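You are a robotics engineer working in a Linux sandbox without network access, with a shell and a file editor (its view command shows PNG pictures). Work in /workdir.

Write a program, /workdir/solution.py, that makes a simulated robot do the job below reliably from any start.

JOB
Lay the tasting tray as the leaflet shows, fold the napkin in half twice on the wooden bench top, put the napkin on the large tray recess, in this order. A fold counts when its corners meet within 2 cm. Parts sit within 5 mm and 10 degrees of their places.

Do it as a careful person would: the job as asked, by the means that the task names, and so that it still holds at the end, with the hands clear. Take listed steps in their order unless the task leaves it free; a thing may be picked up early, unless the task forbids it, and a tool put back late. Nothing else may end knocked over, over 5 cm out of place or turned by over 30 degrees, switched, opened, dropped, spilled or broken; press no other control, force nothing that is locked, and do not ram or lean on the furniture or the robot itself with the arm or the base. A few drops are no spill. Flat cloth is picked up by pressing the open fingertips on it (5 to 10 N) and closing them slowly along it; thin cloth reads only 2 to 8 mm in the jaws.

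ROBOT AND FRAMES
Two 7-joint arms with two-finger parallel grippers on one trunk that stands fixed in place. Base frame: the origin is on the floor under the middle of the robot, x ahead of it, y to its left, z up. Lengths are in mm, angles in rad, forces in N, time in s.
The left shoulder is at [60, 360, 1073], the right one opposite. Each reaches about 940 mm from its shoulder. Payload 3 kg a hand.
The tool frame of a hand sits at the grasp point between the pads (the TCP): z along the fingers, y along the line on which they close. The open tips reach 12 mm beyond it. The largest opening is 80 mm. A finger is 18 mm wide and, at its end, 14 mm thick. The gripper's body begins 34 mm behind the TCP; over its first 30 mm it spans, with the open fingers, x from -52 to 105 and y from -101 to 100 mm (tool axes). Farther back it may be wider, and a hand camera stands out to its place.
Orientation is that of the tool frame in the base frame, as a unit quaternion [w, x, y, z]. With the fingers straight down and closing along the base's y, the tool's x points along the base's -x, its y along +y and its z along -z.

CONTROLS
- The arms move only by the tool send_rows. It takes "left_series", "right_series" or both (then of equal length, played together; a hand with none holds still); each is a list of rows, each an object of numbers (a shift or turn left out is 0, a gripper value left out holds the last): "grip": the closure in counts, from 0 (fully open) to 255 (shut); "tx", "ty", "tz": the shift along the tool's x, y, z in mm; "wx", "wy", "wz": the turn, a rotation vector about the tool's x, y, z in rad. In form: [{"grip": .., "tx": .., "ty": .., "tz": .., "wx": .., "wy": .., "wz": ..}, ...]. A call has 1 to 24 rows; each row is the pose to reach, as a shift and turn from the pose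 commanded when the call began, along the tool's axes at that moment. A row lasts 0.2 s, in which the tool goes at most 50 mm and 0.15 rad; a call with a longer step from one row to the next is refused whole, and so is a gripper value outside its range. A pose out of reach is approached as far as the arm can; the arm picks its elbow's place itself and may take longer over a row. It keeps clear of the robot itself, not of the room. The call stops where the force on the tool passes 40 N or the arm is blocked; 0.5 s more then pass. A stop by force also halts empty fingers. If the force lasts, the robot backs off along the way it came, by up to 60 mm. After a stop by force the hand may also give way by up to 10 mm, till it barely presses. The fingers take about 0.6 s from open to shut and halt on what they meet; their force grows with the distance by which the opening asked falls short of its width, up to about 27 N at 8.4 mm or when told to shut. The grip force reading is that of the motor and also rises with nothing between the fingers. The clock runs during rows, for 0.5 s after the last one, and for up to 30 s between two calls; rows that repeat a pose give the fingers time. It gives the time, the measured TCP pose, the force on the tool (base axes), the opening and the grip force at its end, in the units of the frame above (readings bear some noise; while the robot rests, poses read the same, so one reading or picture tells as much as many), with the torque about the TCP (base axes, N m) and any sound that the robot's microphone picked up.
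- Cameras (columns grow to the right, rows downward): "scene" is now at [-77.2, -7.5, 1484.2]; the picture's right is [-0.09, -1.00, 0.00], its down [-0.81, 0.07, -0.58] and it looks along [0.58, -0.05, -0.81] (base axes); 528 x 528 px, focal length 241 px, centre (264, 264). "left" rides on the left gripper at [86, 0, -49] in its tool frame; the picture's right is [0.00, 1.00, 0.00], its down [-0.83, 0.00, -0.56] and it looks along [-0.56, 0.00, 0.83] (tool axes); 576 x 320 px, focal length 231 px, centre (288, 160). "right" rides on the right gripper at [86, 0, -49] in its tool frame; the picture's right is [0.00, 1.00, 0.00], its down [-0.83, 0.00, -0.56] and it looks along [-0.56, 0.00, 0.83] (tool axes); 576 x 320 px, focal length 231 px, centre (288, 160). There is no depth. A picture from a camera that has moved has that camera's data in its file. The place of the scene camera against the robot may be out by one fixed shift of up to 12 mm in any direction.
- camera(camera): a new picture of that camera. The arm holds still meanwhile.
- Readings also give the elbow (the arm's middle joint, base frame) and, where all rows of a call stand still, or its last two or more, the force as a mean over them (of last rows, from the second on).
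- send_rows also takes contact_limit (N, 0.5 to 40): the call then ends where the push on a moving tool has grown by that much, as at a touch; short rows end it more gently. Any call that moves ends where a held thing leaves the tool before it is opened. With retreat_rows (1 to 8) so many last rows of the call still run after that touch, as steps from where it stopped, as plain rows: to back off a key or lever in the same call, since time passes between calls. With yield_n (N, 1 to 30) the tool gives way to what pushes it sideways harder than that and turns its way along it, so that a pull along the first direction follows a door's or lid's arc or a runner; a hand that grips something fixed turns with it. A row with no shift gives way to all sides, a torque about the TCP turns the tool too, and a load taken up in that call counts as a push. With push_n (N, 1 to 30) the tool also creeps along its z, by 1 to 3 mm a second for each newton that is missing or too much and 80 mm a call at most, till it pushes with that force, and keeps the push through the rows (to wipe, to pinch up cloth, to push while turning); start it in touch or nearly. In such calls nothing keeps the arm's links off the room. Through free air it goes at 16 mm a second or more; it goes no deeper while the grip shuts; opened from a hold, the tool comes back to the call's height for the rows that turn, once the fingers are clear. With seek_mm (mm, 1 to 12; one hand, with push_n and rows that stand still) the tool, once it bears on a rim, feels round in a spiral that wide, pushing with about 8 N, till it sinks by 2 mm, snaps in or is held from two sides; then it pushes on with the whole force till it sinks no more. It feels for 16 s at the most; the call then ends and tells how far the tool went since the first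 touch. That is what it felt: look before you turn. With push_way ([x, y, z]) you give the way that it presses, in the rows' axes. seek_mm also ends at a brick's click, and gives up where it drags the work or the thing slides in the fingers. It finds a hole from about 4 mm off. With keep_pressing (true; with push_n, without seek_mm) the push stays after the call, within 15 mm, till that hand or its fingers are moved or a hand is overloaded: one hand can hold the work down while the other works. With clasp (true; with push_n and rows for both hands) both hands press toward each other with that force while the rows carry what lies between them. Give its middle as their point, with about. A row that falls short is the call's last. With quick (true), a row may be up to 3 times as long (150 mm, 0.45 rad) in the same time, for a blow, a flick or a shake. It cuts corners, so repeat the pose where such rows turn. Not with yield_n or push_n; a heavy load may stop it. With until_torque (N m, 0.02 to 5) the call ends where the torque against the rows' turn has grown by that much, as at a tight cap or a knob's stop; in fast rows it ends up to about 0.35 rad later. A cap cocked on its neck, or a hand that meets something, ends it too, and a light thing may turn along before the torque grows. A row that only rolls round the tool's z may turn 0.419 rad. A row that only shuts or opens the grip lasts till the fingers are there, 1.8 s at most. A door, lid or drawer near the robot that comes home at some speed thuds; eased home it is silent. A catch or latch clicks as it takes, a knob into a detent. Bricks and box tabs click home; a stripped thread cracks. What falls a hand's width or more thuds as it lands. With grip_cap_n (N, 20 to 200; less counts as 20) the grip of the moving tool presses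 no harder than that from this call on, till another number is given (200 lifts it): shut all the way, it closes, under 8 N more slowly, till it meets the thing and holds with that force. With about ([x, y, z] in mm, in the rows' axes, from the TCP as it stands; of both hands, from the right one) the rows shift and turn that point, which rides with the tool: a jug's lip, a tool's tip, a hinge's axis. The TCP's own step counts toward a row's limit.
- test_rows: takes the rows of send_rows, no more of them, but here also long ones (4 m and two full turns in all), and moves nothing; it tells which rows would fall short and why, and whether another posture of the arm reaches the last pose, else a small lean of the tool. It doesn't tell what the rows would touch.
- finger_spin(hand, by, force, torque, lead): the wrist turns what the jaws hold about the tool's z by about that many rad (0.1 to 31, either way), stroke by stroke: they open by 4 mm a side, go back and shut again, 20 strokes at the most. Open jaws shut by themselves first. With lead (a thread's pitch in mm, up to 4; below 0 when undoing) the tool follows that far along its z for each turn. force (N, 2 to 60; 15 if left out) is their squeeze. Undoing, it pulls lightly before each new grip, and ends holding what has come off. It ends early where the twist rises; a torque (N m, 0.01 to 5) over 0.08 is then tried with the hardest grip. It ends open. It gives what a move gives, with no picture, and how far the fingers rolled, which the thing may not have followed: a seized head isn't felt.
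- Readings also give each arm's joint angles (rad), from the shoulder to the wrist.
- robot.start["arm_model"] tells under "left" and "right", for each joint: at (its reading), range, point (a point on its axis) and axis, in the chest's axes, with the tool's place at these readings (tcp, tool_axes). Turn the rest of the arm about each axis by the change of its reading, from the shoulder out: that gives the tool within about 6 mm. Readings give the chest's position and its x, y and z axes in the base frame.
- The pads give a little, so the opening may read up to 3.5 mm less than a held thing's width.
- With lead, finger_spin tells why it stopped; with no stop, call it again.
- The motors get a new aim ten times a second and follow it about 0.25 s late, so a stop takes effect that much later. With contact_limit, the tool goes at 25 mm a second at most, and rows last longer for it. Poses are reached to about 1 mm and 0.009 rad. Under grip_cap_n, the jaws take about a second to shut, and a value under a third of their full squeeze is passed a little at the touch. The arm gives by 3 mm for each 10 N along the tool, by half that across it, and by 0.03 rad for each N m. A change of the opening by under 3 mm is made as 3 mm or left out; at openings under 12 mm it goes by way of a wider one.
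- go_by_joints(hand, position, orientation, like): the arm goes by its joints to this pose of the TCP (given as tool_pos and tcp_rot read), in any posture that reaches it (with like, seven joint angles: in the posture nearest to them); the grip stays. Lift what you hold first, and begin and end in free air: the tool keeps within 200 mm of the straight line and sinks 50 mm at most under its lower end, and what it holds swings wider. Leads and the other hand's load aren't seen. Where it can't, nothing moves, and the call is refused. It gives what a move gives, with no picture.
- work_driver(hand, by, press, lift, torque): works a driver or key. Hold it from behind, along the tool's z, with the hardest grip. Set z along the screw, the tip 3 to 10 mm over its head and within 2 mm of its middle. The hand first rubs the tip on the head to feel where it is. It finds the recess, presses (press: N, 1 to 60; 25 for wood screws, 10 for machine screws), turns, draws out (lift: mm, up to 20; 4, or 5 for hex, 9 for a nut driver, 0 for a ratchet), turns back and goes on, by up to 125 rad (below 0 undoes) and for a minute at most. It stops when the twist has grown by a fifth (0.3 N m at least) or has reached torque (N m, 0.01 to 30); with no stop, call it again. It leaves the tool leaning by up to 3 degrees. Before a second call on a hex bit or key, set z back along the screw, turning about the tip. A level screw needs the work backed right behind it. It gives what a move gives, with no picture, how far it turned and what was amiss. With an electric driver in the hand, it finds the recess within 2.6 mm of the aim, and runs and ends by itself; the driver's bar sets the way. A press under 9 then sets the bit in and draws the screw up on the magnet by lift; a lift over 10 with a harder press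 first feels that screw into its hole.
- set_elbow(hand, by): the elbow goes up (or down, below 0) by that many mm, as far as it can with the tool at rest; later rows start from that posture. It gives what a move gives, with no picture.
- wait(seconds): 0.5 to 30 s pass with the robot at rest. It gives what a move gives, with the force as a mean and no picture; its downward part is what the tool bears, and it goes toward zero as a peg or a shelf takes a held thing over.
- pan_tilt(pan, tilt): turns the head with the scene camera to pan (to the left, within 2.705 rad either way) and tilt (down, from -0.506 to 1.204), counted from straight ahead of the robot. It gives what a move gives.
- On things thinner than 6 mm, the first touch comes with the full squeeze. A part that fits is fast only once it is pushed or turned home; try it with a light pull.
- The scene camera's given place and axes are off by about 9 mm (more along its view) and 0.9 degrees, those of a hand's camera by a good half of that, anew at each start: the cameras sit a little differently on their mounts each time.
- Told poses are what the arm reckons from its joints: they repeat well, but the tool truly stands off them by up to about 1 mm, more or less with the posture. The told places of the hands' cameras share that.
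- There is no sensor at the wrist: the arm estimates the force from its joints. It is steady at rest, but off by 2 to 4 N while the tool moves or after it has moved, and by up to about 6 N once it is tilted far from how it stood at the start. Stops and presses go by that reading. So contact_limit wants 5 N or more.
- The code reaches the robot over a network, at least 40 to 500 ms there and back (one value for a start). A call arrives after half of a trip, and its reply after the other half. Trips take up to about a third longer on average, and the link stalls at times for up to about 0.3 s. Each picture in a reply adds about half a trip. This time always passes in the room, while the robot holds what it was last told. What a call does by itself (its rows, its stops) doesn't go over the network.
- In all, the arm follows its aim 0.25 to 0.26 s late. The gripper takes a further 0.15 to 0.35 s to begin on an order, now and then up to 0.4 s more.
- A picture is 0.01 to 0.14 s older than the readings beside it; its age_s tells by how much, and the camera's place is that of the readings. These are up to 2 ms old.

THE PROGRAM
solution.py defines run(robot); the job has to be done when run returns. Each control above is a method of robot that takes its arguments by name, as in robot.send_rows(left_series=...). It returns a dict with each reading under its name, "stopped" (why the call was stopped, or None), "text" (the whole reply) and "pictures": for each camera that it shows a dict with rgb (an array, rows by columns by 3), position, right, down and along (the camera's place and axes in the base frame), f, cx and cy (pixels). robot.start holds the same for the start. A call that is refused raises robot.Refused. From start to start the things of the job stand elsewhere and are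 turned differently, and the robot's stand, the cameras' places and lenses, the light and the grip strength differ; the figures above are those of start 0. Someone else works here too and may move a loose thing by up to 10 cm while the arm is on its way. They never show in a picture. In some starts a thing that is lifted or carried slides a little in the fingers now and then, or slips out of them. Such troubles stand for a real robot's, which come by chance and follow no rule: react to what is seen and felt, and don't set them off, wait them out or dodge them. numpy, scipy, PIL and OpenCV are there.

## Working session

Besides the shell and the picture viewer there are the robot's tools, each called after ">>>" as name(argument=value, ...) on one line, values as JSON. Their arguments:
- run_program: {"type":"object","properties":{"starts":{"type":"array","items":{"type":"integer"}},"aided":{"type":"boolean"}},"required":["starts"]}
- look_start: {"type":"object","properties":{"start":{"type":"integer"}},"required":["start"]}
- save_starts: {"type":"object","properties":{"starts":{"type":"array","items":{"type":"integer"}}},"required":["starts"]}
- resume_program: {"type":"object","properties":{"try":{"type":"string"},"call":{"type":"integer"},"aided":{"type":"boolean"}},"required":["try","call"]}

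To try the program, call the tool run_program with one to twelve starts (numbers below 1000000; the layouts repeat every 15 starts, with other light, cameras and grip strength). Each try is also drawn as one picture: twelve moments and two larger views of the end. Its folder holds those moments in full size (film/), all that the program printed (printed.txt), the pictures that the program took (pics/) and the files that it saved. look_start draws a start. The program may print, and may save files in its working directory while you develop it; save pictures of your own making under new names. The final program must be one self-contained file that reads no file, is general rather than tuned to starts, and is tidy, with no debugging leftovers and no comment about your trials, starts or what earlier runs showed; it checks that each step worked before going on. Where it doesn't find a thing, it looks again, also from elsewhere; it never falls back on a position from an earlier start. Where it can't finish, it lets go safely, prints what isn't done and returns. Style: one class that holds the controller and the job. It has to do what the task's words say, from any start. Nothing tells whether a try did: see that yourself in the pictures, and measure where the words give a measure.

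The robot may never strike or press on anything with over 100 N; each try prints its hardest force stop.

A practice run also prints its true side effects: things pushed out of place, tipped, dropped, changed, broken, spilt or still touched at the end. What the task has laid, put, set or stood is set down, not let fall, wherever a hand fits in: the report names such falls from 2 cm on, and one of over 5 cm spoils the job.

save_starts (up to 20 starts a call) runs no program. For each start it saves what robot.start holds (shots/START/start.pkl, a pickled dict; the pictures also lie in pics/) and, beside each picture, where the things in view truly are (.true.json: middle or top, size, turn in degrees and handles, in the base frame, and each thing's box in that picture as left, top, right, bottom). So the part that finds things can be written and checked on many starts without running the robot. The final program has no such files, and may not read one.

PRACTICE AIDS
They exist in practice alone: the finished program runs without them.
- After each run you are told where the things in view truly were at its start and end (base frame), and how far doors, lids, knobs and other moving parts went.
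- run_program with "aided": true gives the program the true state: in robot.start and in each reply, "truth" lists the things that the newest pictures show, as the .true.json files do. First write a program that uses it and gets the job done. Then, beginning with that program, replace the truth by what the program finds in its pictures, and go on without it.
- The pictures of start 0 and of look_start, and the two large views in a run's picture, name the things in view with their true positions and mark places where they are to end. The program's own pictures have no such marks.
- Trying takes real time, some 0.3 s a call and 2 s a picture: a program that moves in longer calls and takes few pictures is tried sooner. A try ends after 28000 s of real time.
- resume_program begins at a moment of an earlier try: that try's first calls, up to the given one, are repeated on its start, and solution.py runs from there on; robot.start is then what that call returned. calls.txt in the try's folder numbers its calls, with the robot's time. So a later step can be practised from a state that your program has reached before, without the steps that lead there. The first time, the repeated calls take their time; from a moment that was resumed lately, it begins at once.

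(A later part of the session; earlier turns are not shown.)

```bash
cd /workdir/dev; sed -n 248,335p p5_lay.py
```

```text
        """The joint angles at a pose, if the hand can also rise from there; else None."""
        angles = self.posture(hand, place, rot)
        if angles is None or self.posture(hand, place + lift * self.UP, rot, angles) is None:
            return None
        return angles

    def plan_move(self, slot, hand, relay):
        """The best way for a hand to pick a part up and put it down, or None."""
        part = self.loose[slot]
        tilted = part.kind != "card" and part.rot[2, 2] < np.cos(np.radians(4.5))
        rot = part.rot if tilted else self.turn("z", self.heading(part.rot[:, 0]))
        others, beside_goal = self.obstacles(slot), self.obstacles(slot, rim=False)
        width = self.WIDTH[part.kind]
        stands = [(0.0, part.place, rot, (5, 8, 14, 22))]
        if part.kind == "card":
            # Far out, the fingers can only come at a slant; they then tip the card onto the near edge of its foot.
            heel, tipped = np.array([4.3, 0, self.STANCE["card"]]), rot @ self.turn("y", -17)
            stands.append((12.0, part.place + (tipped - rot) @ heel, tipped, (46,)))
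        options = []
        for (effort, middle, rot, extras), (cost, *hold) in itertools.product(stands, self.holds(part)):
            place, frame = self.tool_for(middle, rot, hold)
            if place[2] - self.hand_depth(frame, boxes=slice(0, 2)) < self.bench + 12:
                continue
            rooms = {width + extra: min(self.clearance(place, frame, width + extra, others), 6) for extra in extras}
            gap = max(rooms, key=lambda gap: rooms[gap] + gap / 6 if rooms[gap] > 0 else -gap)
            room = rooms[gap]
            cost += effort + 0.5 * (6 - room) + (10 if room < 0 else 0) + (3 if gap < width + 6 else 0)
            for extra, there, turned, lean in self.goals(slot, relay):
                end, end_frame = self.tool_for(there, turned, hold)
                end_frame = self.turn(turned[:, 1], -lean) @ end_frame
                if part.kind == "cake" and not relay:
                    extra += abs(self.heading(-end_frame[:, 0])) / 60
                if part.kind == "fork" and not relay:
                    extra += max(3 - self.clearance(end, end_frame, self.RELEASE_GAP["fork"], beside_goal), 0)
                options.append(Record(cost=cost + extra, hold=hold, pick=(place, frame), gap=gap, tight=room < 0,
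                                      goal=(there, turned), lean=lean, end=(end, end_frame)))
        postures = {}

        def posture(pose, lift):
            key = np.round(np.r_[pose[0], pose[1].ravel()], 2).tobytes()
            if key not in postures:
                postures[key] = self.reaches(hand, *pose, lift)
            return postures[key]

        for plan in sorted((plan for plan in options if plan.cost < 35), key=lambda plan: plan.cost):
            first = posture(plan.pick, 70)
            if first is None or self.clearance(*plan.end, self.RELEASE_GAP[part.kind], beside_goal) < -0.5:
                continue
            last = posture(plan.end, 45)
            if last is not None and abs(last[6] - first[6]) < 3.9:
                return plan
        return None

    # ------------------------------------------------------------------ picking and placing

    def holding(self, hand, part):
        return abs(self.gap(hand) - self.WIDTH[part.kind] + 1) < 4.5 and self.state[hand + "_grasp_force"] > 5

    def between_fingers(self, rot):
        """The steepest way up that runs between the fingers."""
        return self.unit(self.UP - rot[2, 1] * rot[:, 1])

    def pick(self, slot, hand, plan):
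        """Takes hold of a part; tells whether it was still there and is now in the fingers."""
        part = self.loose[slot]
        place, rot = plan.pick
        up = self.between_fingers(rot)
        self.take_turn(hand)
        self.set_gap(hand, 80)
        if not self.travel(hand, place + 70 * up, rot):
            return False
        view = self.shoot(hand)
        if part.kind != "card":
            seen = self.fit_part(part, [view], self.LYING_SLACK[part.kind] * [1, 1, 0.1, 0.1, 0.1, 1], (4, 2))
            if (seen.support < 0.4 and not seen.pearls) or np.linalg.norm(seen.place - part.place) > 3.5:
                return False
            place = place + (seen.place - part.place) / 2
        self.follow({hand: [(place + 50 * up, rot, plan.gap), (place + 45 * up, rot, plan.gap)]})
        self.settle(hand, place + 45 * up, rot)
        if not self.line(hand, place, rot, step=2.5, contact_limit=8) and self.pose(hand)[0][2] > place[2] + 4.5:
            self.line(hand, place + 70 * up, rot)
            return False
        self.set_gap(hand, 0, grip_cap_n=20)
        self.call("wait", seconds=0.5)
        if not self.holding(hand, part):
            self.set_gap(hand, plan.gap)
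            self.line(hand, place + 70 * up, rot)
            return False
```

```bash
cd /workdir/dev; cat p6_cloth.py
```

```text
    # ------------------------------------------------------------------ seeing the napkin

    def napkin_outline(self, view, height=2.0):
        """The napkin's outline on the bench, counter-clockwise at every millimetre, and which of its points
        are truly its rim rather than the picture's; or None."""
        low = np.array([480.0, self.tray[1] - 100])
        pixels = self.project(view, self.grid(low, low + [560, 900], 1.0, self.bench + height))
        seen = self.sample(view.clear, pixels) > 0.99
        cloth = (self.sample(self.likeness(view, "napkin"), pixels) > 0.5) & seen
        cloth = cv2.morphologyEx(cloth.astype(np.uint8), cv2.MORPH_OPEN, np.ones((3, 3), np.uint8))
        cloth = cv2.morphologyEx(cloth, cv2.MORPH_CLOSE, np.ones((5, 5), np.uint8))
        contours = cv2.findContours(cloth, cv2.RETR_EXTERNAL, cv2.CHAIN_APPROX_NONE)[0]
        contour = max(contours, key=cv2.contourArea, default=None)
        if contour is None or cv2.contourArea(contour) < 1500:
            return None
        cells = ndimage.gaussian_filter1d(contour[:, 0, ::-1].astype(float), 1.5, axis=0, mode="wrap")
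        run = np.r_[0, np.cumsum(np.linalg.norm(np.diff(cells, axis=0), axis=1))]
        cells = np.stack([np.interp(np.arange(run[-1]), run, column) for column in cells.T], -1)
        inner = ndimage.binary_erosion(seen, iterations=4)
        return Record(points=low + cells, sure=inner[tuple(np.round(cells).astype(int).T)],
                      area=cv2.contourArea(contour))

    def corner_at(self, outline, index, legs=(10, 45)):
        """The corner at an outline's point: its tip, the way into the cloth, its opening angle, and whether
        it is clean, that is square, sharp and in full view."""
        point = outline.points[index]
        sides = [np.take(outline.points, index + side * np.arange(*legs), 0, mode="wrap") for side in (-1, 1)]
        ways = self.unit([side[len(side) // 2:].mean(0) - side[:len(side) // 2].mean(0) for side in sides])
        opening = (self.heading(ways[0]) - self.heading(ways[1])) % 360
        inward = self.level(self.heading(ways[1]) + opening / 2)
        tip, blunt = point, np.inf
        if 40 < opening < 140:
            meeting = sides[0].mean(0) + ways[0] * np.linalg.solve(ways.T, sides[1].mean(0) - sides[0].mean(0))[0]
            blunt = np.linalg.norm(outline.points - meeting, axis=1).min()
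            tip = meeting if blunt < 8 else point
        sure = bool(np.take(outline.sure, index + np.arange(-25, 26), mode="wrap").all())
        return Record(tip=tip, inward=inward, opening=opening, index=index, sure=sure, blunt=blunt,
                      clean=sure and blunt < 8 and 64 < opening < 116)

    def farthest_corner(self, outline, way):
        return self.corner_at(outline, int(np.argmax(outline.points @ np.asarray(way, float)[:2])))

    def corners(self, outline):
        """All corners that stand out from an outline."""
        ahead, behind = (np.roll(outline.points, shift, 0) - outline.points for shift in (-22, 22))
        sharpness = np.where(ahead[:, 0] * behind[:, 1] > ahead[:, 1] * behind[:, 0],
                             np.linalg.norm(ahead + behind, axis=1), 0)
        peaks = (sharpness == ndimage.maximum_filter1d(sharpness, 35, mode="wrap")) & (sharpness > 16)
        return [self.corner_at(outline, int(index)) for index in np.flatnonzero(peaks)]

    def crookedness(self, outline, first, last):
        """How far a stretch of an outline strays from the straight line between its ends."""
        points = np.take(outline.points, np.arange(min(first, last), max(first, last) + 1), 0, mode="wrap")
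        return float(np.abs((points - points[0]) @ self.level(self.heading(points[-1] - points[0]) + 90)).max())

    def rectangle(self, outline):
        """The rectangle round an outline: its middle, its short and long side, the heading of the long one,
        and the share of it that is cloth."""
        middle, sides, angle = cv2.minAreaRect(outline.points.astype(np.float32))
        return Record(middle=np.array(middle), short=min(sides), long=max(sides), fill=outline.area / np.prod(sides),
                      yaw=angle + 90 * (sides[1] > sides[0]))

    def hanging_shape(self):
        """Points that the lower part of the napkin fills as it hangs from the left hand. The right hand looks at it
        from three sides, from so low that nothing on the bench is behind it."""
        top = self.pose("left")[0]
        axes = [np.arange(*span, 3.0) for span in (top[0] + [-135, 135], top[1] + [-135, 135], (self.bench + 125, top[2] - 110))]
        cells = np.stack(np.meshgrid(*axes, indexing="ij"), -1)
        votes = np.zeros(cells.shape[:3], int)
        self.set_gap("right", 80)
        for yaw in (112, 52, 82):
            view = self.look_at("right", self.over_bench(top, 220), 280, yaw, 70, (0, -8))
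            if view is not None:
                pixels = self.project(view, cells)
                cloth = self.sample(cv2.dilate(self.likeness(view, "napkin"), np.ones((3, 3))), pixels) > 0.4
                votes += np.where(cloth, 1, -3) * (self.sample(view.clear, pixels) > 0.99)
        labels, count = ndimage.label(votes >= 2, np.ones((3, 3, 3)))
        sizes = np.bincount(labels.ravel())[1:]
        if not count or sizes.max() < 300:
            raise self.Trouble("the napkin is not seen to hang from the fingers")
        return cells[labels == 1 + np.argmax(sizes)]

    # ------------------------------------------------------------------ handling cloth

    BODY_HEIGHT = 19.0
    PINCH_DEPTH = 18.0
    PINCH_GAP = 44.0
    ONE_LAYER = 2.7

    def level(self, yaw):
        return self.turn("z", yaw)[:2, 0]

    def over_bench(self, point, height):
        return np.r_[point[:2], self.bench + height]

    def reaching(self, hand, place, yaw, pitch=0.0):
        """A pose with the fingers down, leaning away from the shoulder as far as it takes to get there,
        and raised if the hand would then touch the bench or its body the tray."""
        place = np.array(place, float)
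        outward = (place - self.forward(hand, self.joints(hand))[2][1]) * [1, 1, 0]
        for angle in (0, 8, -8, 16, 24, 32, 42, 50):
            rot = self.turn(np.cross(outward, self.UP), angle) @ self.facing(yaw, pitch)
            if self.posture(hand, place + 6 * self.unit(outward), rot) is not None:
                break
        depth = max(self.hand_depth(rot, 0.0) + 3, self.hand_depth(rot, 0.0, slice(2)) + self.BODY_HEIGHT)
        return np.r_[place[:2], max(place[2], self.bench + depth)], rot

    def pinching_pose(self, hand, point, yaws, gap, floor=0.0):
        """A pose within reach that has both fingertips on the bench around a point, or None. It is the most upright
        one that closes most nearly the way of the first yaw."""
        for pitch, yaw in sorted(itertools.product((0, 7, -7, 14, -14, 22, -22, -30, -35), yaws),
                                 key=lambda pair: abs(pair[0]) + abs(self.wrap(pair[1] - yaws[0], 180))):
            rot = self.facing(yaw, pitch)
            place = self.over_bench(point, floor + self.hand_depth(rot, gap, slice(2, None))) - rot[:, 2] * [8, 8, 0]
            if not self.crowds(hand, place, rot) and all(
                    self.posture(hand, place + shift, rot) is not None for shift in ([3, 0, -6], [0, 0, 60])):
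                return place, rot
        return None

    def has_cloth(self, hand):
        return 0.6 < self.gap(hand) < 16 and self.state[hand + "_grasp_force"] > 3

    def touch_down(self, poses):
        """Lowers hands to poses that have their fingertips on the bench, till they feel it."""
        if not self.follow({hand: [(place + 18 * self.UP, rot)] for hand, (place, rot) in poses.items()}, step=12):
            raise self.Trouble("a hand was stopped on its way to the napkin")
        self.follow({hand: [(place - 6 * self.UP, rot)] for hand, (place, rot) in poses.items()}, step=1.6, contact_limit=6)

    def bear_on(self, gap, floor=0.0, **aims):
        """Sets open fingertips on the cloth. A hand's aim is a point and the yaws that it may take."""
        poses = {hand: self.pinching_pose(hand, *aim, gap, floor) for hand, aim in aims.items()}
        if None in poses.values():
            raise self.Trouble("the napkin is out of reach")
        for hand, (place, rot) in poses.items():
            self.set_gap(hand, gap)
            if not self.travel(hand, place + 50 * self.UP, rot):
                raise self.Trouble("a hand was stopped on its way to the napkin")
        self.touch_down(poses)

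    def rise(self, *hands, by=50.0):
        self.follow({hand: [(self.pose(hand)[0] + by * self.UP, self.pose(hand)[1])] for hand in hands}, step=by / 4 + 1)

    def pinch(self, gap=PINCH_GAP, **aims):
        """Presses open fingertips on the cloth, closes them slowly and tells whether they all hold it."""
        self.bear_on(gap, **aims)
        rows = [{}] * 2 + [{"grip": self.counts(g)} for g in np.linspace(gap, 0, int(gap / 6) + 1)]
        self.call("send_rows", **{hand + "_series": rows for hand in aims}, push_n=7)
        missed = [hand for hand in aims if not self.has_cloth(hand)]
        if missed:
            self.release(*missed)
        return not missed

    def unpinch(self, hand, gap, floor):
        """Opens the fingers slowly while they press on what is below, which smooths out the ridge that they held."""
        place, rot = self.pose(hand)
        self.touch_down({hand: (self.over_bench(place, floor + self.hand_depth(rot, 2.0, slice(2, None))), rot)})
        rows = [{}] * 3 + [{"grip": self.counts(g)} for g in np.linspace(8, gap, 8)] + [{}] * 2
        self.call("send_rows", **{hand + "_series": rows}, push_n=6)
        self.rise(hand)

    def shove(self, hand, point, yaw, goal, turn, floor=0.0):
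        """Slides the napkin as a whole under two fingertips, so that a point of it gets to a goal, and turns it."""
        self.bear_on(80, floor, **{hand: (point, (yaw,))})
        (place, rot), middle = self.pose(hand), np.r_[point, 0]
        path = [(middle + share * np.r_[goal - point, 0] + spin @ (place - middle), spin @ rot)
                for share in np.linspace(0, 1, 2 + int(abs(turn) / 30))[1:] for spin in [self.turn("z", share * turn)]]
        done = self.follow({hand: path}, step=8, swing=0.05, push_n=5)
        self.rise(hand)
        if not done:
            raise self.Trouble("the hand that slid the napkin was stopped")

    def aim_at(self, corner, turns, deeper=0.0):
        """The aim for a pinch whose ridge runs from a point of the outline into the cloth."""
        return corner.tip + (self.PINCH_DEPTH + deeper) * corner.inward, self.heading(corner.inward) + np.array(turns)

    def release(self, *hands, gap=30.0):
        self.call("send_rows", **{hand + "_series": [{"grip": self.counts(max(g, self.gap(hand)))}
                                                     for g in np.linspace(10, gap, 4)] for hand in hands})
        self.rise(*hands)

    def shed(self, *hands):
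        """Lets go of cloth that may be draped round a finger, and rises so far that it slides off."""
        self.release(*hands, gap=70)
        self.rise(*hands, by=130)

    def pitch_of(self, hand):
        return self.heading(-self.pose(hand)[1][2, ::-2])

    def yaw_of(self, hand):
        """The hand's yaw, counted on through the range that its wrist turns through."""
        (place, rot), angles = self.pose(hand), self.joints(hand)
        rough = self.heading(place - self.forward(hand, angles)[2][1]) + np.degrees(angles[6]) * self.WRIST_SENSE[hand]
        return rough + self.wrap(self.heading(rot[:, 1]) - 90 - rough)

    def catch_tip(self):
        """The right hand takes the lowest tip of the napkin that hangs from the left one."""
        for bite in (12, 18, 25):
            shape = self.hanging_shape()
            above = shape[:, 2].min() - self.bench - 215
            if above > 35:
                self.line("left", self.pose("left")[0] - above * self.UP, step=12)
                self.call("wait", seconds=1.0)
                shape = self.hanging_shape()
            lowest = shape[shape[:, 2] < shape[:, 2].min() + 4]
            lowest = lowest[np.argmin(np.linalg.norm(lowest - lowest.mean(0), axis=1))]
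            near = shape[(np.abs(shape[:, 2] - lowest[2] - bite) < 7) & (np.linalg.norm(shape - lowest, axis=1) < bite + 22)]
            point = np.r_[near[:, :2].mean(0), lowest[2] + bite]
            above = shape[(shape[:, 2] > point[2]) & (shape[:, 2] < point[2] + 70)][::3]
            poses = [(point + 3 * rot[:, 2], rot) for rot in (self.facing(yaw, 100) for yaw in (70, 85, 58, 100))]
            poses.sort(key=lambda pose: -min(self.clearance(*pose, 80, above), 8) // 4)
            place, rot = next((pose for pose in poses if self.posture("right", *pose) is not None), poses[0])
            dip = min(35, place[2] - self.bench - self.hand_depth(rot) - 8) * self.UP
            way = [(place - 130 * rot[:, 2] * [1, 1, 0] - dip, rot), (place - 15 * rot[:, 2] * [1, 1, 0] - dip, rot)]
            if self.follow({"right": way}, step=25) and self.line("right", place, rot, step=8):
                self.set_gap("right", 0, rows=6)
                if self.has_cloth("right"):
                    return
                self.set_gap("right", 80)
            self.follow({"right": way[::-1]}, step=25)
        raise self.Trouble("the hanging tip of the napkin was not caught")

    def span(self):
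        return float(np.linalg.norm(self.pose("left")[0] - self.pose("right")[0]))

    def stretch(self, most):
        """Takes the left hand away from the right one till the napkin is taut, eases it, and returns the span."""
        (left, rot), right = self.pose("left"), self.pose("right")[0]
        way = self.unit(left - right)
        self.line("left", right + most * way, rot, step=4, contact_limit=6)
        self.line("left", self.pose("left")[0] - 10 * way, rot, step=10)
        return self.span()

    def lead(self, step=18.0, **paths):
        """Takes hands that hold cloth through stations (point, height, yaw and, if wanted, pitch),
        and sees that they still hold it."""
        done = self.follow({hand: [self.reaching(hand, self.over_bench(point, height), *turns)
                                   for point, height, *turns in path] for hand, path in paths.items()}, step=step)
        if not all(self.has_cloth(hand) for hand in paths):
            raise self.Trouble("the napkin slipped out of the fingers")
        if not done:
            raise self.Trouble("a hand that held the napkin was stopped")

    def lead_pair(self, stations, heading, span, stances, step=18.0):
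        """Takes both hands abreast through stations (middle, height). On the way to the first one they swing round
        to this heading and span, and each to its stance: how far it is turned inward, and its pitch."""
        left, right = (self.pose(hand)[0] for hand in self.HANDS)
        last = np.r_[(left + right)[:2] / 2, np.linalg.norm((left - right)[:2]), left[2] - self.bench, right[2] - self.bench,
                     self.wrap(self.heading(left - right) - 90), [self.yaw_of(hand) for hand in self.HANDS],
                     [self.pitch_of(hand) for hand in self.HANDS]]
        (left_splay, left_pitch), (right_splay, right_pitch) = stances
        paths = {hand: [] for hand in self.HANDS}
        for middle, height in stations:
            goal = np.r_[middle, span, height, height, heading, heading - left_splay, heading + right_splay,
                         left_pitch, right_pitch]
            for values in np.linspace(last, goal, 2 + int(np.abs(goal - last)[5:].max() / 20))[1:]:
                for index, hand in enumerate(self.HANDS):
                    point = values[:2] + (0.5 - index) * values[2] * self.level(values[5] + 90)
                    paths[hand].append((point, *values[[3 + index, 6 + index, 8 + index]]))
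            last = goal
        self.lead(step, **paths)

    def lift_clear(self, *hands, height=60.0):
        """Takes hands that have pinched cloth straight up from the bench."""
        places = {hand: self.pose(hand)[0] for hand in hands}
        self.follow({hand: [(self.over_bench(place, max(height, place[2] - self.bench)), self.pose(hand)[1])]
                     for hand, place in places.items()}, step=12)

    def see_corner(self, near):
        """A close look at the corner that points towards the robot."""
        self.set_gap("left", 80)
        for _ in range(2):
            view = self.look_at("left", self.over_bench(near, 0), 230, 0, -15, (0, 10, 20, 30, 40))
            outline = view and self.napkin_outline(view)
            if not outline:
                break
            corner = self.farthest_corner(outline, [-1, 0])
            if corner.sure:
                return corner
            near = corner.tip
        raise self.Trouble("the napkin's corner is not where it was laid")

    def take_corner(self, near):
        """The left hand pinches the corner that is expected at a place."""
        for deeper in (0, 4):
            corner = self.see_corner(near)
            near = corner.tip
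            if self.pinch(left=self.aim_at(corner, (0, -25), deeper)):
                return
        raise self.Trouble("the pinch at a corner caught nothing")
```

```bash
cd /workdir/dev; sed -n 1,290p p7_fold.py
```

```text
    # ------------------------------------------------------------------ the free bench

    SIDE = 311.0

    def find_brink(self, views):
        """The bench's front edge, or None: the strongest line across the pictures that they all show in the same place."""
        middle = np.round(self.from_tray((-250, 410, 0))[:2])
        cells = self.grid(middle + [-130, -120], middle + [110, 120], 1.0, self.bench)
        steps = np.inf
        for view in views:
            pixels = self.project(view, cells)
            bands = np.median(self.sample(self.tones(view), pixels).reshape(len(cells), -1, 30, 3), 2)
            seen = ndimage.minimum_filter1d(self.sample(view.clear, pixels).reshape(len(cells), -1, 30).min(2), 13, axis=0)
            slopes = ndimage.gaussian_filter1d(bands * [3, 3, 1], 2.0, axis=0, order=1)
            steps = np.minimum(steps, np.linalg.norm(slopes, axis=-1) * (seen > 0.99))
        strength = np.median(ndimage.maximum_filter1d(steps, 9, axis=0), 1)
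        if strength.max() < 0.032:
            return None
        first = max(np.argmax(strength > 0.7 * strength.max()) - 4, 0)
        points = [cells[first + row, 30 * band + 15, :2] for band, row in enumerate(np.argmax(steps[first:first + 20], 0))]
        slope = np.median([(a[0] - b[0]) / (a[1] - b[1]) for a, b in itertools.combinations(points, 2)])
        return Record(origin=np.array([np.median([x + slope * (middle[1] - y) for x, y in points]), middle[1]]),
                      yaw=-np.degrees(np.arctan(slope)))

    def find_lane(self, brink, view):
        """The lane of bare bench, as wide as the napkin, that leads from the front edge past the tray's left end."""
        cells = self.grid(brink.origin + [12, -300], brink.origin + [400, 420], 2.0, self.bench + 2)
        pixels = self.project(view, cells)
        rosy, cool, light = np.moveaxis(self.sample(self.tones(view), pixels), -1, 0)
        napkin = ndimage.binary_opening(self.sample(self.likeness(view, "napkin"), pixels) > 0.3, iterations=3)
        napkin = ndimage.binary_dilation(ndimage.binary_fill_holes(napkin), iterations=14)
        rough = np.abs(light - ndimage.median_filter(light, 15)) > 0.2
        seen = ndimage.binary_erosion(self.sample(view.clear, pixels) > 0.99, iterations=3, border_value=1)
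        taken = ((np.abs(rosy) > 0.07) | (np.abs(cool) > 0.13) | rough) & seen & ~napkin
        labels = ndimage.label(ndimage.binary_closing(taken, iterations=2))[0]
        taken &= (np.bincount(labels.ravel())[labels] > 70) & (labels > 0)
        taken |= (np.abs(self.to_tray(cells)[..., :2]) < self.TRAY_HALF).all(-1)
        along, across = self.on_lane(cells[taken][:, :2], brink).T
        across = across[along < self.SIDE]

        def crowding(shift):
            """The cloth may run over the rim of the low plate on its right, but not over the light things on its left."""
            left, right = (self.SIDE / 2 + 12 - np.abs(across - shift)[side * (across - shift) > 0].min(initial=999)
                           for side in (1, -1))
            return 4 * max(left, 0) + max(right, 0) + 0.02 * shift

        return Record(origin=self.spot(0, min(range(-100, 140, 2), key=crowding), brink), yaw=brink.yaw,
                      others=cKDTree(cells[taken][:, :2]))

    def spot(self, along, across=0.0, lane=None):
        """A point of a lane: along it from the bench's front edge, and to the left of its middle."""
        lane = lane or self.lane
        return lane.origin + along * self.level(lane.yaw) + across * self.level(lane.yaw + 90)

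    def on_lane(self, points, lane=None):
        lane = lane or self.lane
        return (points - lane.origin) @ self.turn("z", lane.yaw)[:2, :2]

    def along(self, stations, span, stances, across=0.0, skew=0.0, step=14.0):
        """Takes both hands through stations (along, height) of the lane, a span apart."""
        self.lead_pair([(self.spot(along, across), height) for along, height in stations], self.lane.yaw + skew, span,
                       stances, step)

    def survey_bench(self):
        """Finds the bench's front edge and the free lane, once the parts have left it."""
        self.take_turn("left")
        self.set_gap("left", 80)
        for back in (0, 50):
            views = [self.look_at("left", self.over_bench(self.from_tray((x - back, 410, 0)), 0), 360, 0, pitch, (0, 10))
                     for x, pitch in ((-230, -28), (-150, -20))]
            brink = all(views) and self.find_brink(views)
            if brink:
                self.lane = self.find_lane(brink, views[1])
                return
        raise self.Trouble("the bench's front edge is not in sight")

    def survey_napkin(self, along):
        """The napkin's whole outline, seen from above with both hands out of the way."""
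        self.take_turn("left")
        self.set_gap("left", 80)
        places = [self.spot(*place) for place in ((along, 0), (130, 90), (260, -150), (110, -150))]
        outline = None
        while places:
            view = self.look_at("left", self.over_bench(places.pop(0), 0), 380, 0, -15, (0, 10, 20))
            if view is None:
                continue
            last, outline = outline, self.napkin_outline(view) or outline
            if outline and (outline.sure.mean() > 0.97 or last):
                break
            if outline:
                places.insert(0, outline.points.mean(0) + [20, 0])
        if outline is None:
            raise self.Trouble("the napkin is not in sight")
        return outline

    # ------------------------------------------------------------------ spreading the napkin

    CORNER_STANCE = (90, 30)

    def clear_of_others(self, point, yaw):
        """How far the fingers of a pinch stay from the other things on the bench."""
        return self.lane.others.query(point + np.outer([-25, 25], self.level(yaw + 90)))[0].min()

    def rim_hold(self, outline):
        """The aim for the left hand's pinch on the rim, a hand's width from one of the corners, or None if the napkin is
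        out of its reach. Best is a straight edge clockwise of a sharp, square corner: the longer flap then lands on top."""
        holds = []
        for corner, side in itertools.product(self.corners(outline), (-1, 1)):
            flaws = (self.crookedness(outline, corner.index + 6 * side, corner.index + 62 * side)
                     + self.crookedness(outline, corner.index + 8 * side, corner.index + 90 * side) / 5
                     + abs(corner.opening - 90) / 7 + min(corner.blunt, 8) + 20 * (not corner.sure) + 5 * (side > 0))
            holds.append((flaws, self.corner_at(outline, (corner.index + 65 * side) % len(outline.points), (2, 20))))
        aims = [self.aim_at(hold, (0, 180)) for _, hold in sorted(holds, key=lambda entry: entry[0])]
        return next((aim for aim in aims + [(outline.points.mean(0), (0, -45, -90))]
                     if self.clear_of_others(aim[0], aim[1][0]) > 26 and self.on_lane(aim[0])[0] > 40
                     and self.pinching_pose("left", *aim, self.PINCH_GAP)), None)

    def fetch_napkin(self, outline):
        """The right hand draws the napkin back to the lane."""
        self.take_turn("right")
        if not self.pinch(right=(outline.points.mean(0), (0, 45, -45, 90))):
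            raise self.Trouble("the pinch at the napkin caught nothing")
        self.lift_clear("right")
        self.lead(right=[(self.spot(150, -80), 300, self.yaw_of("right"))])
        self.put_napkin_down()

    def hang_up(self, aim):
        """The left hand lifts the napkin by its rim, and the right one takes the corner that then hangs lowest.
        Returns the left hand's stance."""
        if not self.pinch(left=aim):
            raise self.Trouble("the pinch at the napkin's rim caught nothing")
        yaw = float(np.clip(self.yaw_of("left"), -170, 70))
        self.lift_clear("left")
        self.lead(25, left=[((aim[0] + 2 * self.spot(200)) / 3, 360, yaw), (self.spot(90, -90), 570, yaw)])
        self.call("wait", seconds=1.5)
        self.catch_tip()
        return -yaw, 0

    def draw_tip(self, span, stance):
        """Draws what hangs between the hands over the bench's front edge, so that its lowest corner lies flat.
        The left hand then lets go."""
        stances = stance, self.CORNER_STANCE
        self.call("wait", seconds=1.0)
        self.along([(-55, 330), (-55, 130), (60, 110)], span, stances, -40, step=18)
        self.along([(265, 110)], span - 5, stances, -50, -8)
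        self.lead(left=[(self.spot(290, min(span / 2 - 90, 70)), 40, -stance[0])],
                  right=[(self.spot(238, -95 - span / 2), 68, 82, 15)])
        self.release("left")

    def draw_tail(self, hand):
        """Lets the napkin hang from one hand and draws it over the bench's front edge, so that its lowest corner lies flat."""
        yaw = 60 if hand == "right" else -60
        self.lead(20, **{hand: [(self.spot(along, across), height, yaw) for along, across, height in (
            (40, -20, 470), (-35, 40, 470), (-35, 40, 320), (255, -105, 265))]})

    def take_two_corners(self, aim):
        """Gets two neighbouring corners into the hands and returns the span at which the edge between them is taut.
        The right hand keeps its corner, while the left one moves on to the corner that hangs lowest."""
        stance = self.hang_up(aim)
        length = self.span()
        self.along([(70, 340)], length - 60, (stance, (80, 75)), -50, step=20)
        self.along([(60, 340)], length - 40, (stance, self.CORNER_STANCE), -50)
        span = self.stretch(length + 50)
        for _ in range(4):
            if span > 315:
                self.draw_tip(span, stance)
                self.take_corner(self.spot(95, -40))
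            else:
                self.along([(70, 470)], min(span, 220), (stance, self.CORNER_STANCE), 50, step=20)
                self.release("left", gap=60)
                self.park("left")
                self.draw_tail("right")
                self.lead(right=[(self.spot(245, -270), 100, 82, 15)])
                self.take_corner(self.spot(60, -20))
            stance = (70, 0)
            self.lift_clear(*self.HANDS)
            self.along([(150, 260), (60, 340)], 222, (stance, self.CORNER_STANCE), -50, step=18)
            span = self.stretch(450)
            if 212 < span < 335 and self.gap("left") <= self.ONE_LAYER:
                return span
        raise self.Trouble("no two neighbouring corners were caught")

    def spread_napkin(self, aim):
        """Opens the napkin and draws it over the bench's front edge, which smooths it, till it lies on the lane."""
        span = self.take_two_corners(aim)
        stances = (60, 15), (90, 25)
        self.along([(-65, 330)], span, stances, 10, step=18)
        self.call("wait", seconds=1.0)
        # The right hand has the deeper hold, so it keeps behind.
        self.along([(-65, 170), (80, 170), (185, 150), (245, 50)], span, stances, 10, -6)
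        self.shed(*self.HANDS)

    def put_napkin_down(self):
        """Gives up any hold on the napkin, and not before it lies on the bench."""
        holders = [hand for hand in self.HANDS if self.has_cloth(hand)]
        if holders and max(self.pose(hand)[0][2] for hand in holders) > self.bench + 100:
            holder = holders[0]
            self.release(*(hand for hand in self.HANDS if hand != holder), gap=60)
            self.take_turn(holder)
            if self.pose(holder)[0][2] < self.bench + 300:
                self.line(holder, self.over_bench(self.pose(holder)[0], 300))
            self.jump(holder, *self.reaching(holder, self.over_bench(self.spot(60, -20), 470), 0))
            try:
                self.draw_tail(holder)
            except self.Trouble:
                self.line(holder, self.over_bench(self.spot(150, -40), 265))
            self.line(holder, self.over_bench(self.pose(holder)[0] - [20, 0, 0], 60), step=20)
            self.shed(holder)
        elif holders:
            self.shed(*self.HANDS)
        else:
            self.release(*self.HANDS)

    # ------------------------------------------------------------------ folding the napkin

    INSET = 24.0
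    HEM = 42.0

    def near_corners(self, outline):
        return [self.farthest_corner(outline, -self.level(self.lane.yaw - 45 * side)) for side in (1, -1)]

    def hem_holds(self, outline):
        """Two points of the top layer just behind the corners nearest to the robot, and the length of cloth between them;
        or None unless a whole edge faces the robot."""
        left, right = self.near_corners(outline)
        frame = self.turn("z", self.heading(left.tip - right.tip) - 90)[:2, :2]
        if abs(np.linalg.norm(left.tip - right.tip) - self.SIDE) > 40 or abs(self.heading(frame[:, 0]) - self.lane.yaw) > 25:
            return None
        along, across = ((outline.points - (left.tip + right.tip) / 2) @ frame).T
        beside = across[np.abs(along - self.HEM) < 20]
        before = along[(np.abs(across) < self.SIDE / 2 - 40) & (along < 100)]
        if not (len(before) and np.abs(before).max() < 25 and len(beside) and abs(np.ptp(beside) - self.SIDE) < 40):
            return None
        inset = self.INSET + max(np.ptp(beside) - self.SIDE - 3, 0)
        points = [(left.tip + right.tip) / 2 + frame @ [self.HEM + np.percentile(before, 60), side]
                  for side in (beside.max() - inset, beside.min() + inset)]
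        return points, max(self.SIDE, np.ptp(beside)) - 2 * inset

    def middle_holds(self, outline, leeway):
        """The points inside the middles of the left and the right edge, and the length of cloth between them;
        or None unless the napkin lies spread on the lane, with no more than its far hem turned over."""
        corners, middles = self.near_corners(outline), []
        for corner, side in zip(corners, (1, -1)):
            first, last = sorted(corner.index - side * steps for steps in (10, int(self.SIDE / 2) + 15))
            if not corner.clean or self.crookedness(outline, first, last) > 10:
                return None
            edge = np.take(outline.points, np.arange(first, last), 0, mode="wrap")
            middles.append(edge[np.argmin(np.abs(np.linalg.norm(edge - corner.tip, axis=1) - self.SIDE / 2))])
        near, middle = (np.linalg.norm(a - b) - self.SIDE for a, b in ((corners[0].tip, corners[1].tip), middles))
        inward = self.INSET * self.unit(middles[1] - middles[0])
        points = [middles[0] + inward, middles[1] - inward]
        frame = self.turn("z", self.heading(inward) + 90)[:2, :2]
        beyond = min(along[np.abs(across) < 15].max() for along, across in (((outline.points - p) @ frame).T for p in points))
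        if not (-15 < near < 10 and -25 < middle < 10 and beyond > self.SIDE / 2 - self.HEM - 16 * leeway):
            return None
        return points, self.SIDE - 2 * self.INSET

    def lay_by_ridge(self, points, length, height, stations):
        """Pinches a ridge at two points near the side edges, lifts the napkin by it, and draws what then hangs
        over the bench's front edge, through stations (along, height)."""
        slack = length - np.linalg.norm(points[0] - points[1])
        yaw = self.heading(points[1] - points[0])
        insets = [next((extra for extra in range(0, 30, 2) if self.clear_of_others(point + side * extra * self.level(yaw), yaw) > 16),
                       30) for point, side in zip(points, (1, -1))]
        # The right wrist is at the end of its range here.
        if not self.pinch(30, left=(points[0] + insets[0] * self.level(yaw), (yaw,)),
                          right=(points[1] - insets[1] * self.level(yaw), (max(yaw, -90),))):
            raise self.Trouble("the pinch at the napkin's edge caught nothing")
        span, across = self.span() + slack, (insets[1] - insets[0]) / 2
        stances = (90, self.pitch_of("left")), (-90, self.pitch_of("right"))
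        self.lift_clear(*self.HANDS)
        self.along([(130, height), (stations[0][0], height)], span, stances, across)
        self.call("wait", seconds=1.0)
        self.along(stations, span, stances, across, step=11)
        self.release(*self.HANDS, gap=20)

    def turn_over(self, holds):
        """Lifts the napkin just behind its near edge and lays it out afresh, square on the lane and smooth."""
        self.lay_by_ridge(*holds, 320, [(-65, 170), (60, 170), (152, 150), (236, 48)])

    def first_fold(self, holds):
        """Lifts the napkin by its middle line, and lays the two halves that then hang side by side one upon the other."""
        self.lay_by_ridge(*holds, 200, [(-35, 70), (20, 45), (165, 24)])

    def notch(self, outline, way):
        """How far apart the tips of the layers lie at the corner that points this way, as far as the outline shows them."""
        return float(np.linalg.norm(np.subtract(*(outline.points[np.argmax(outline.points @ self.level(way + side))]
                                                  for side in (-31, 31)))))

    def strip_flaws(self, outline):
```

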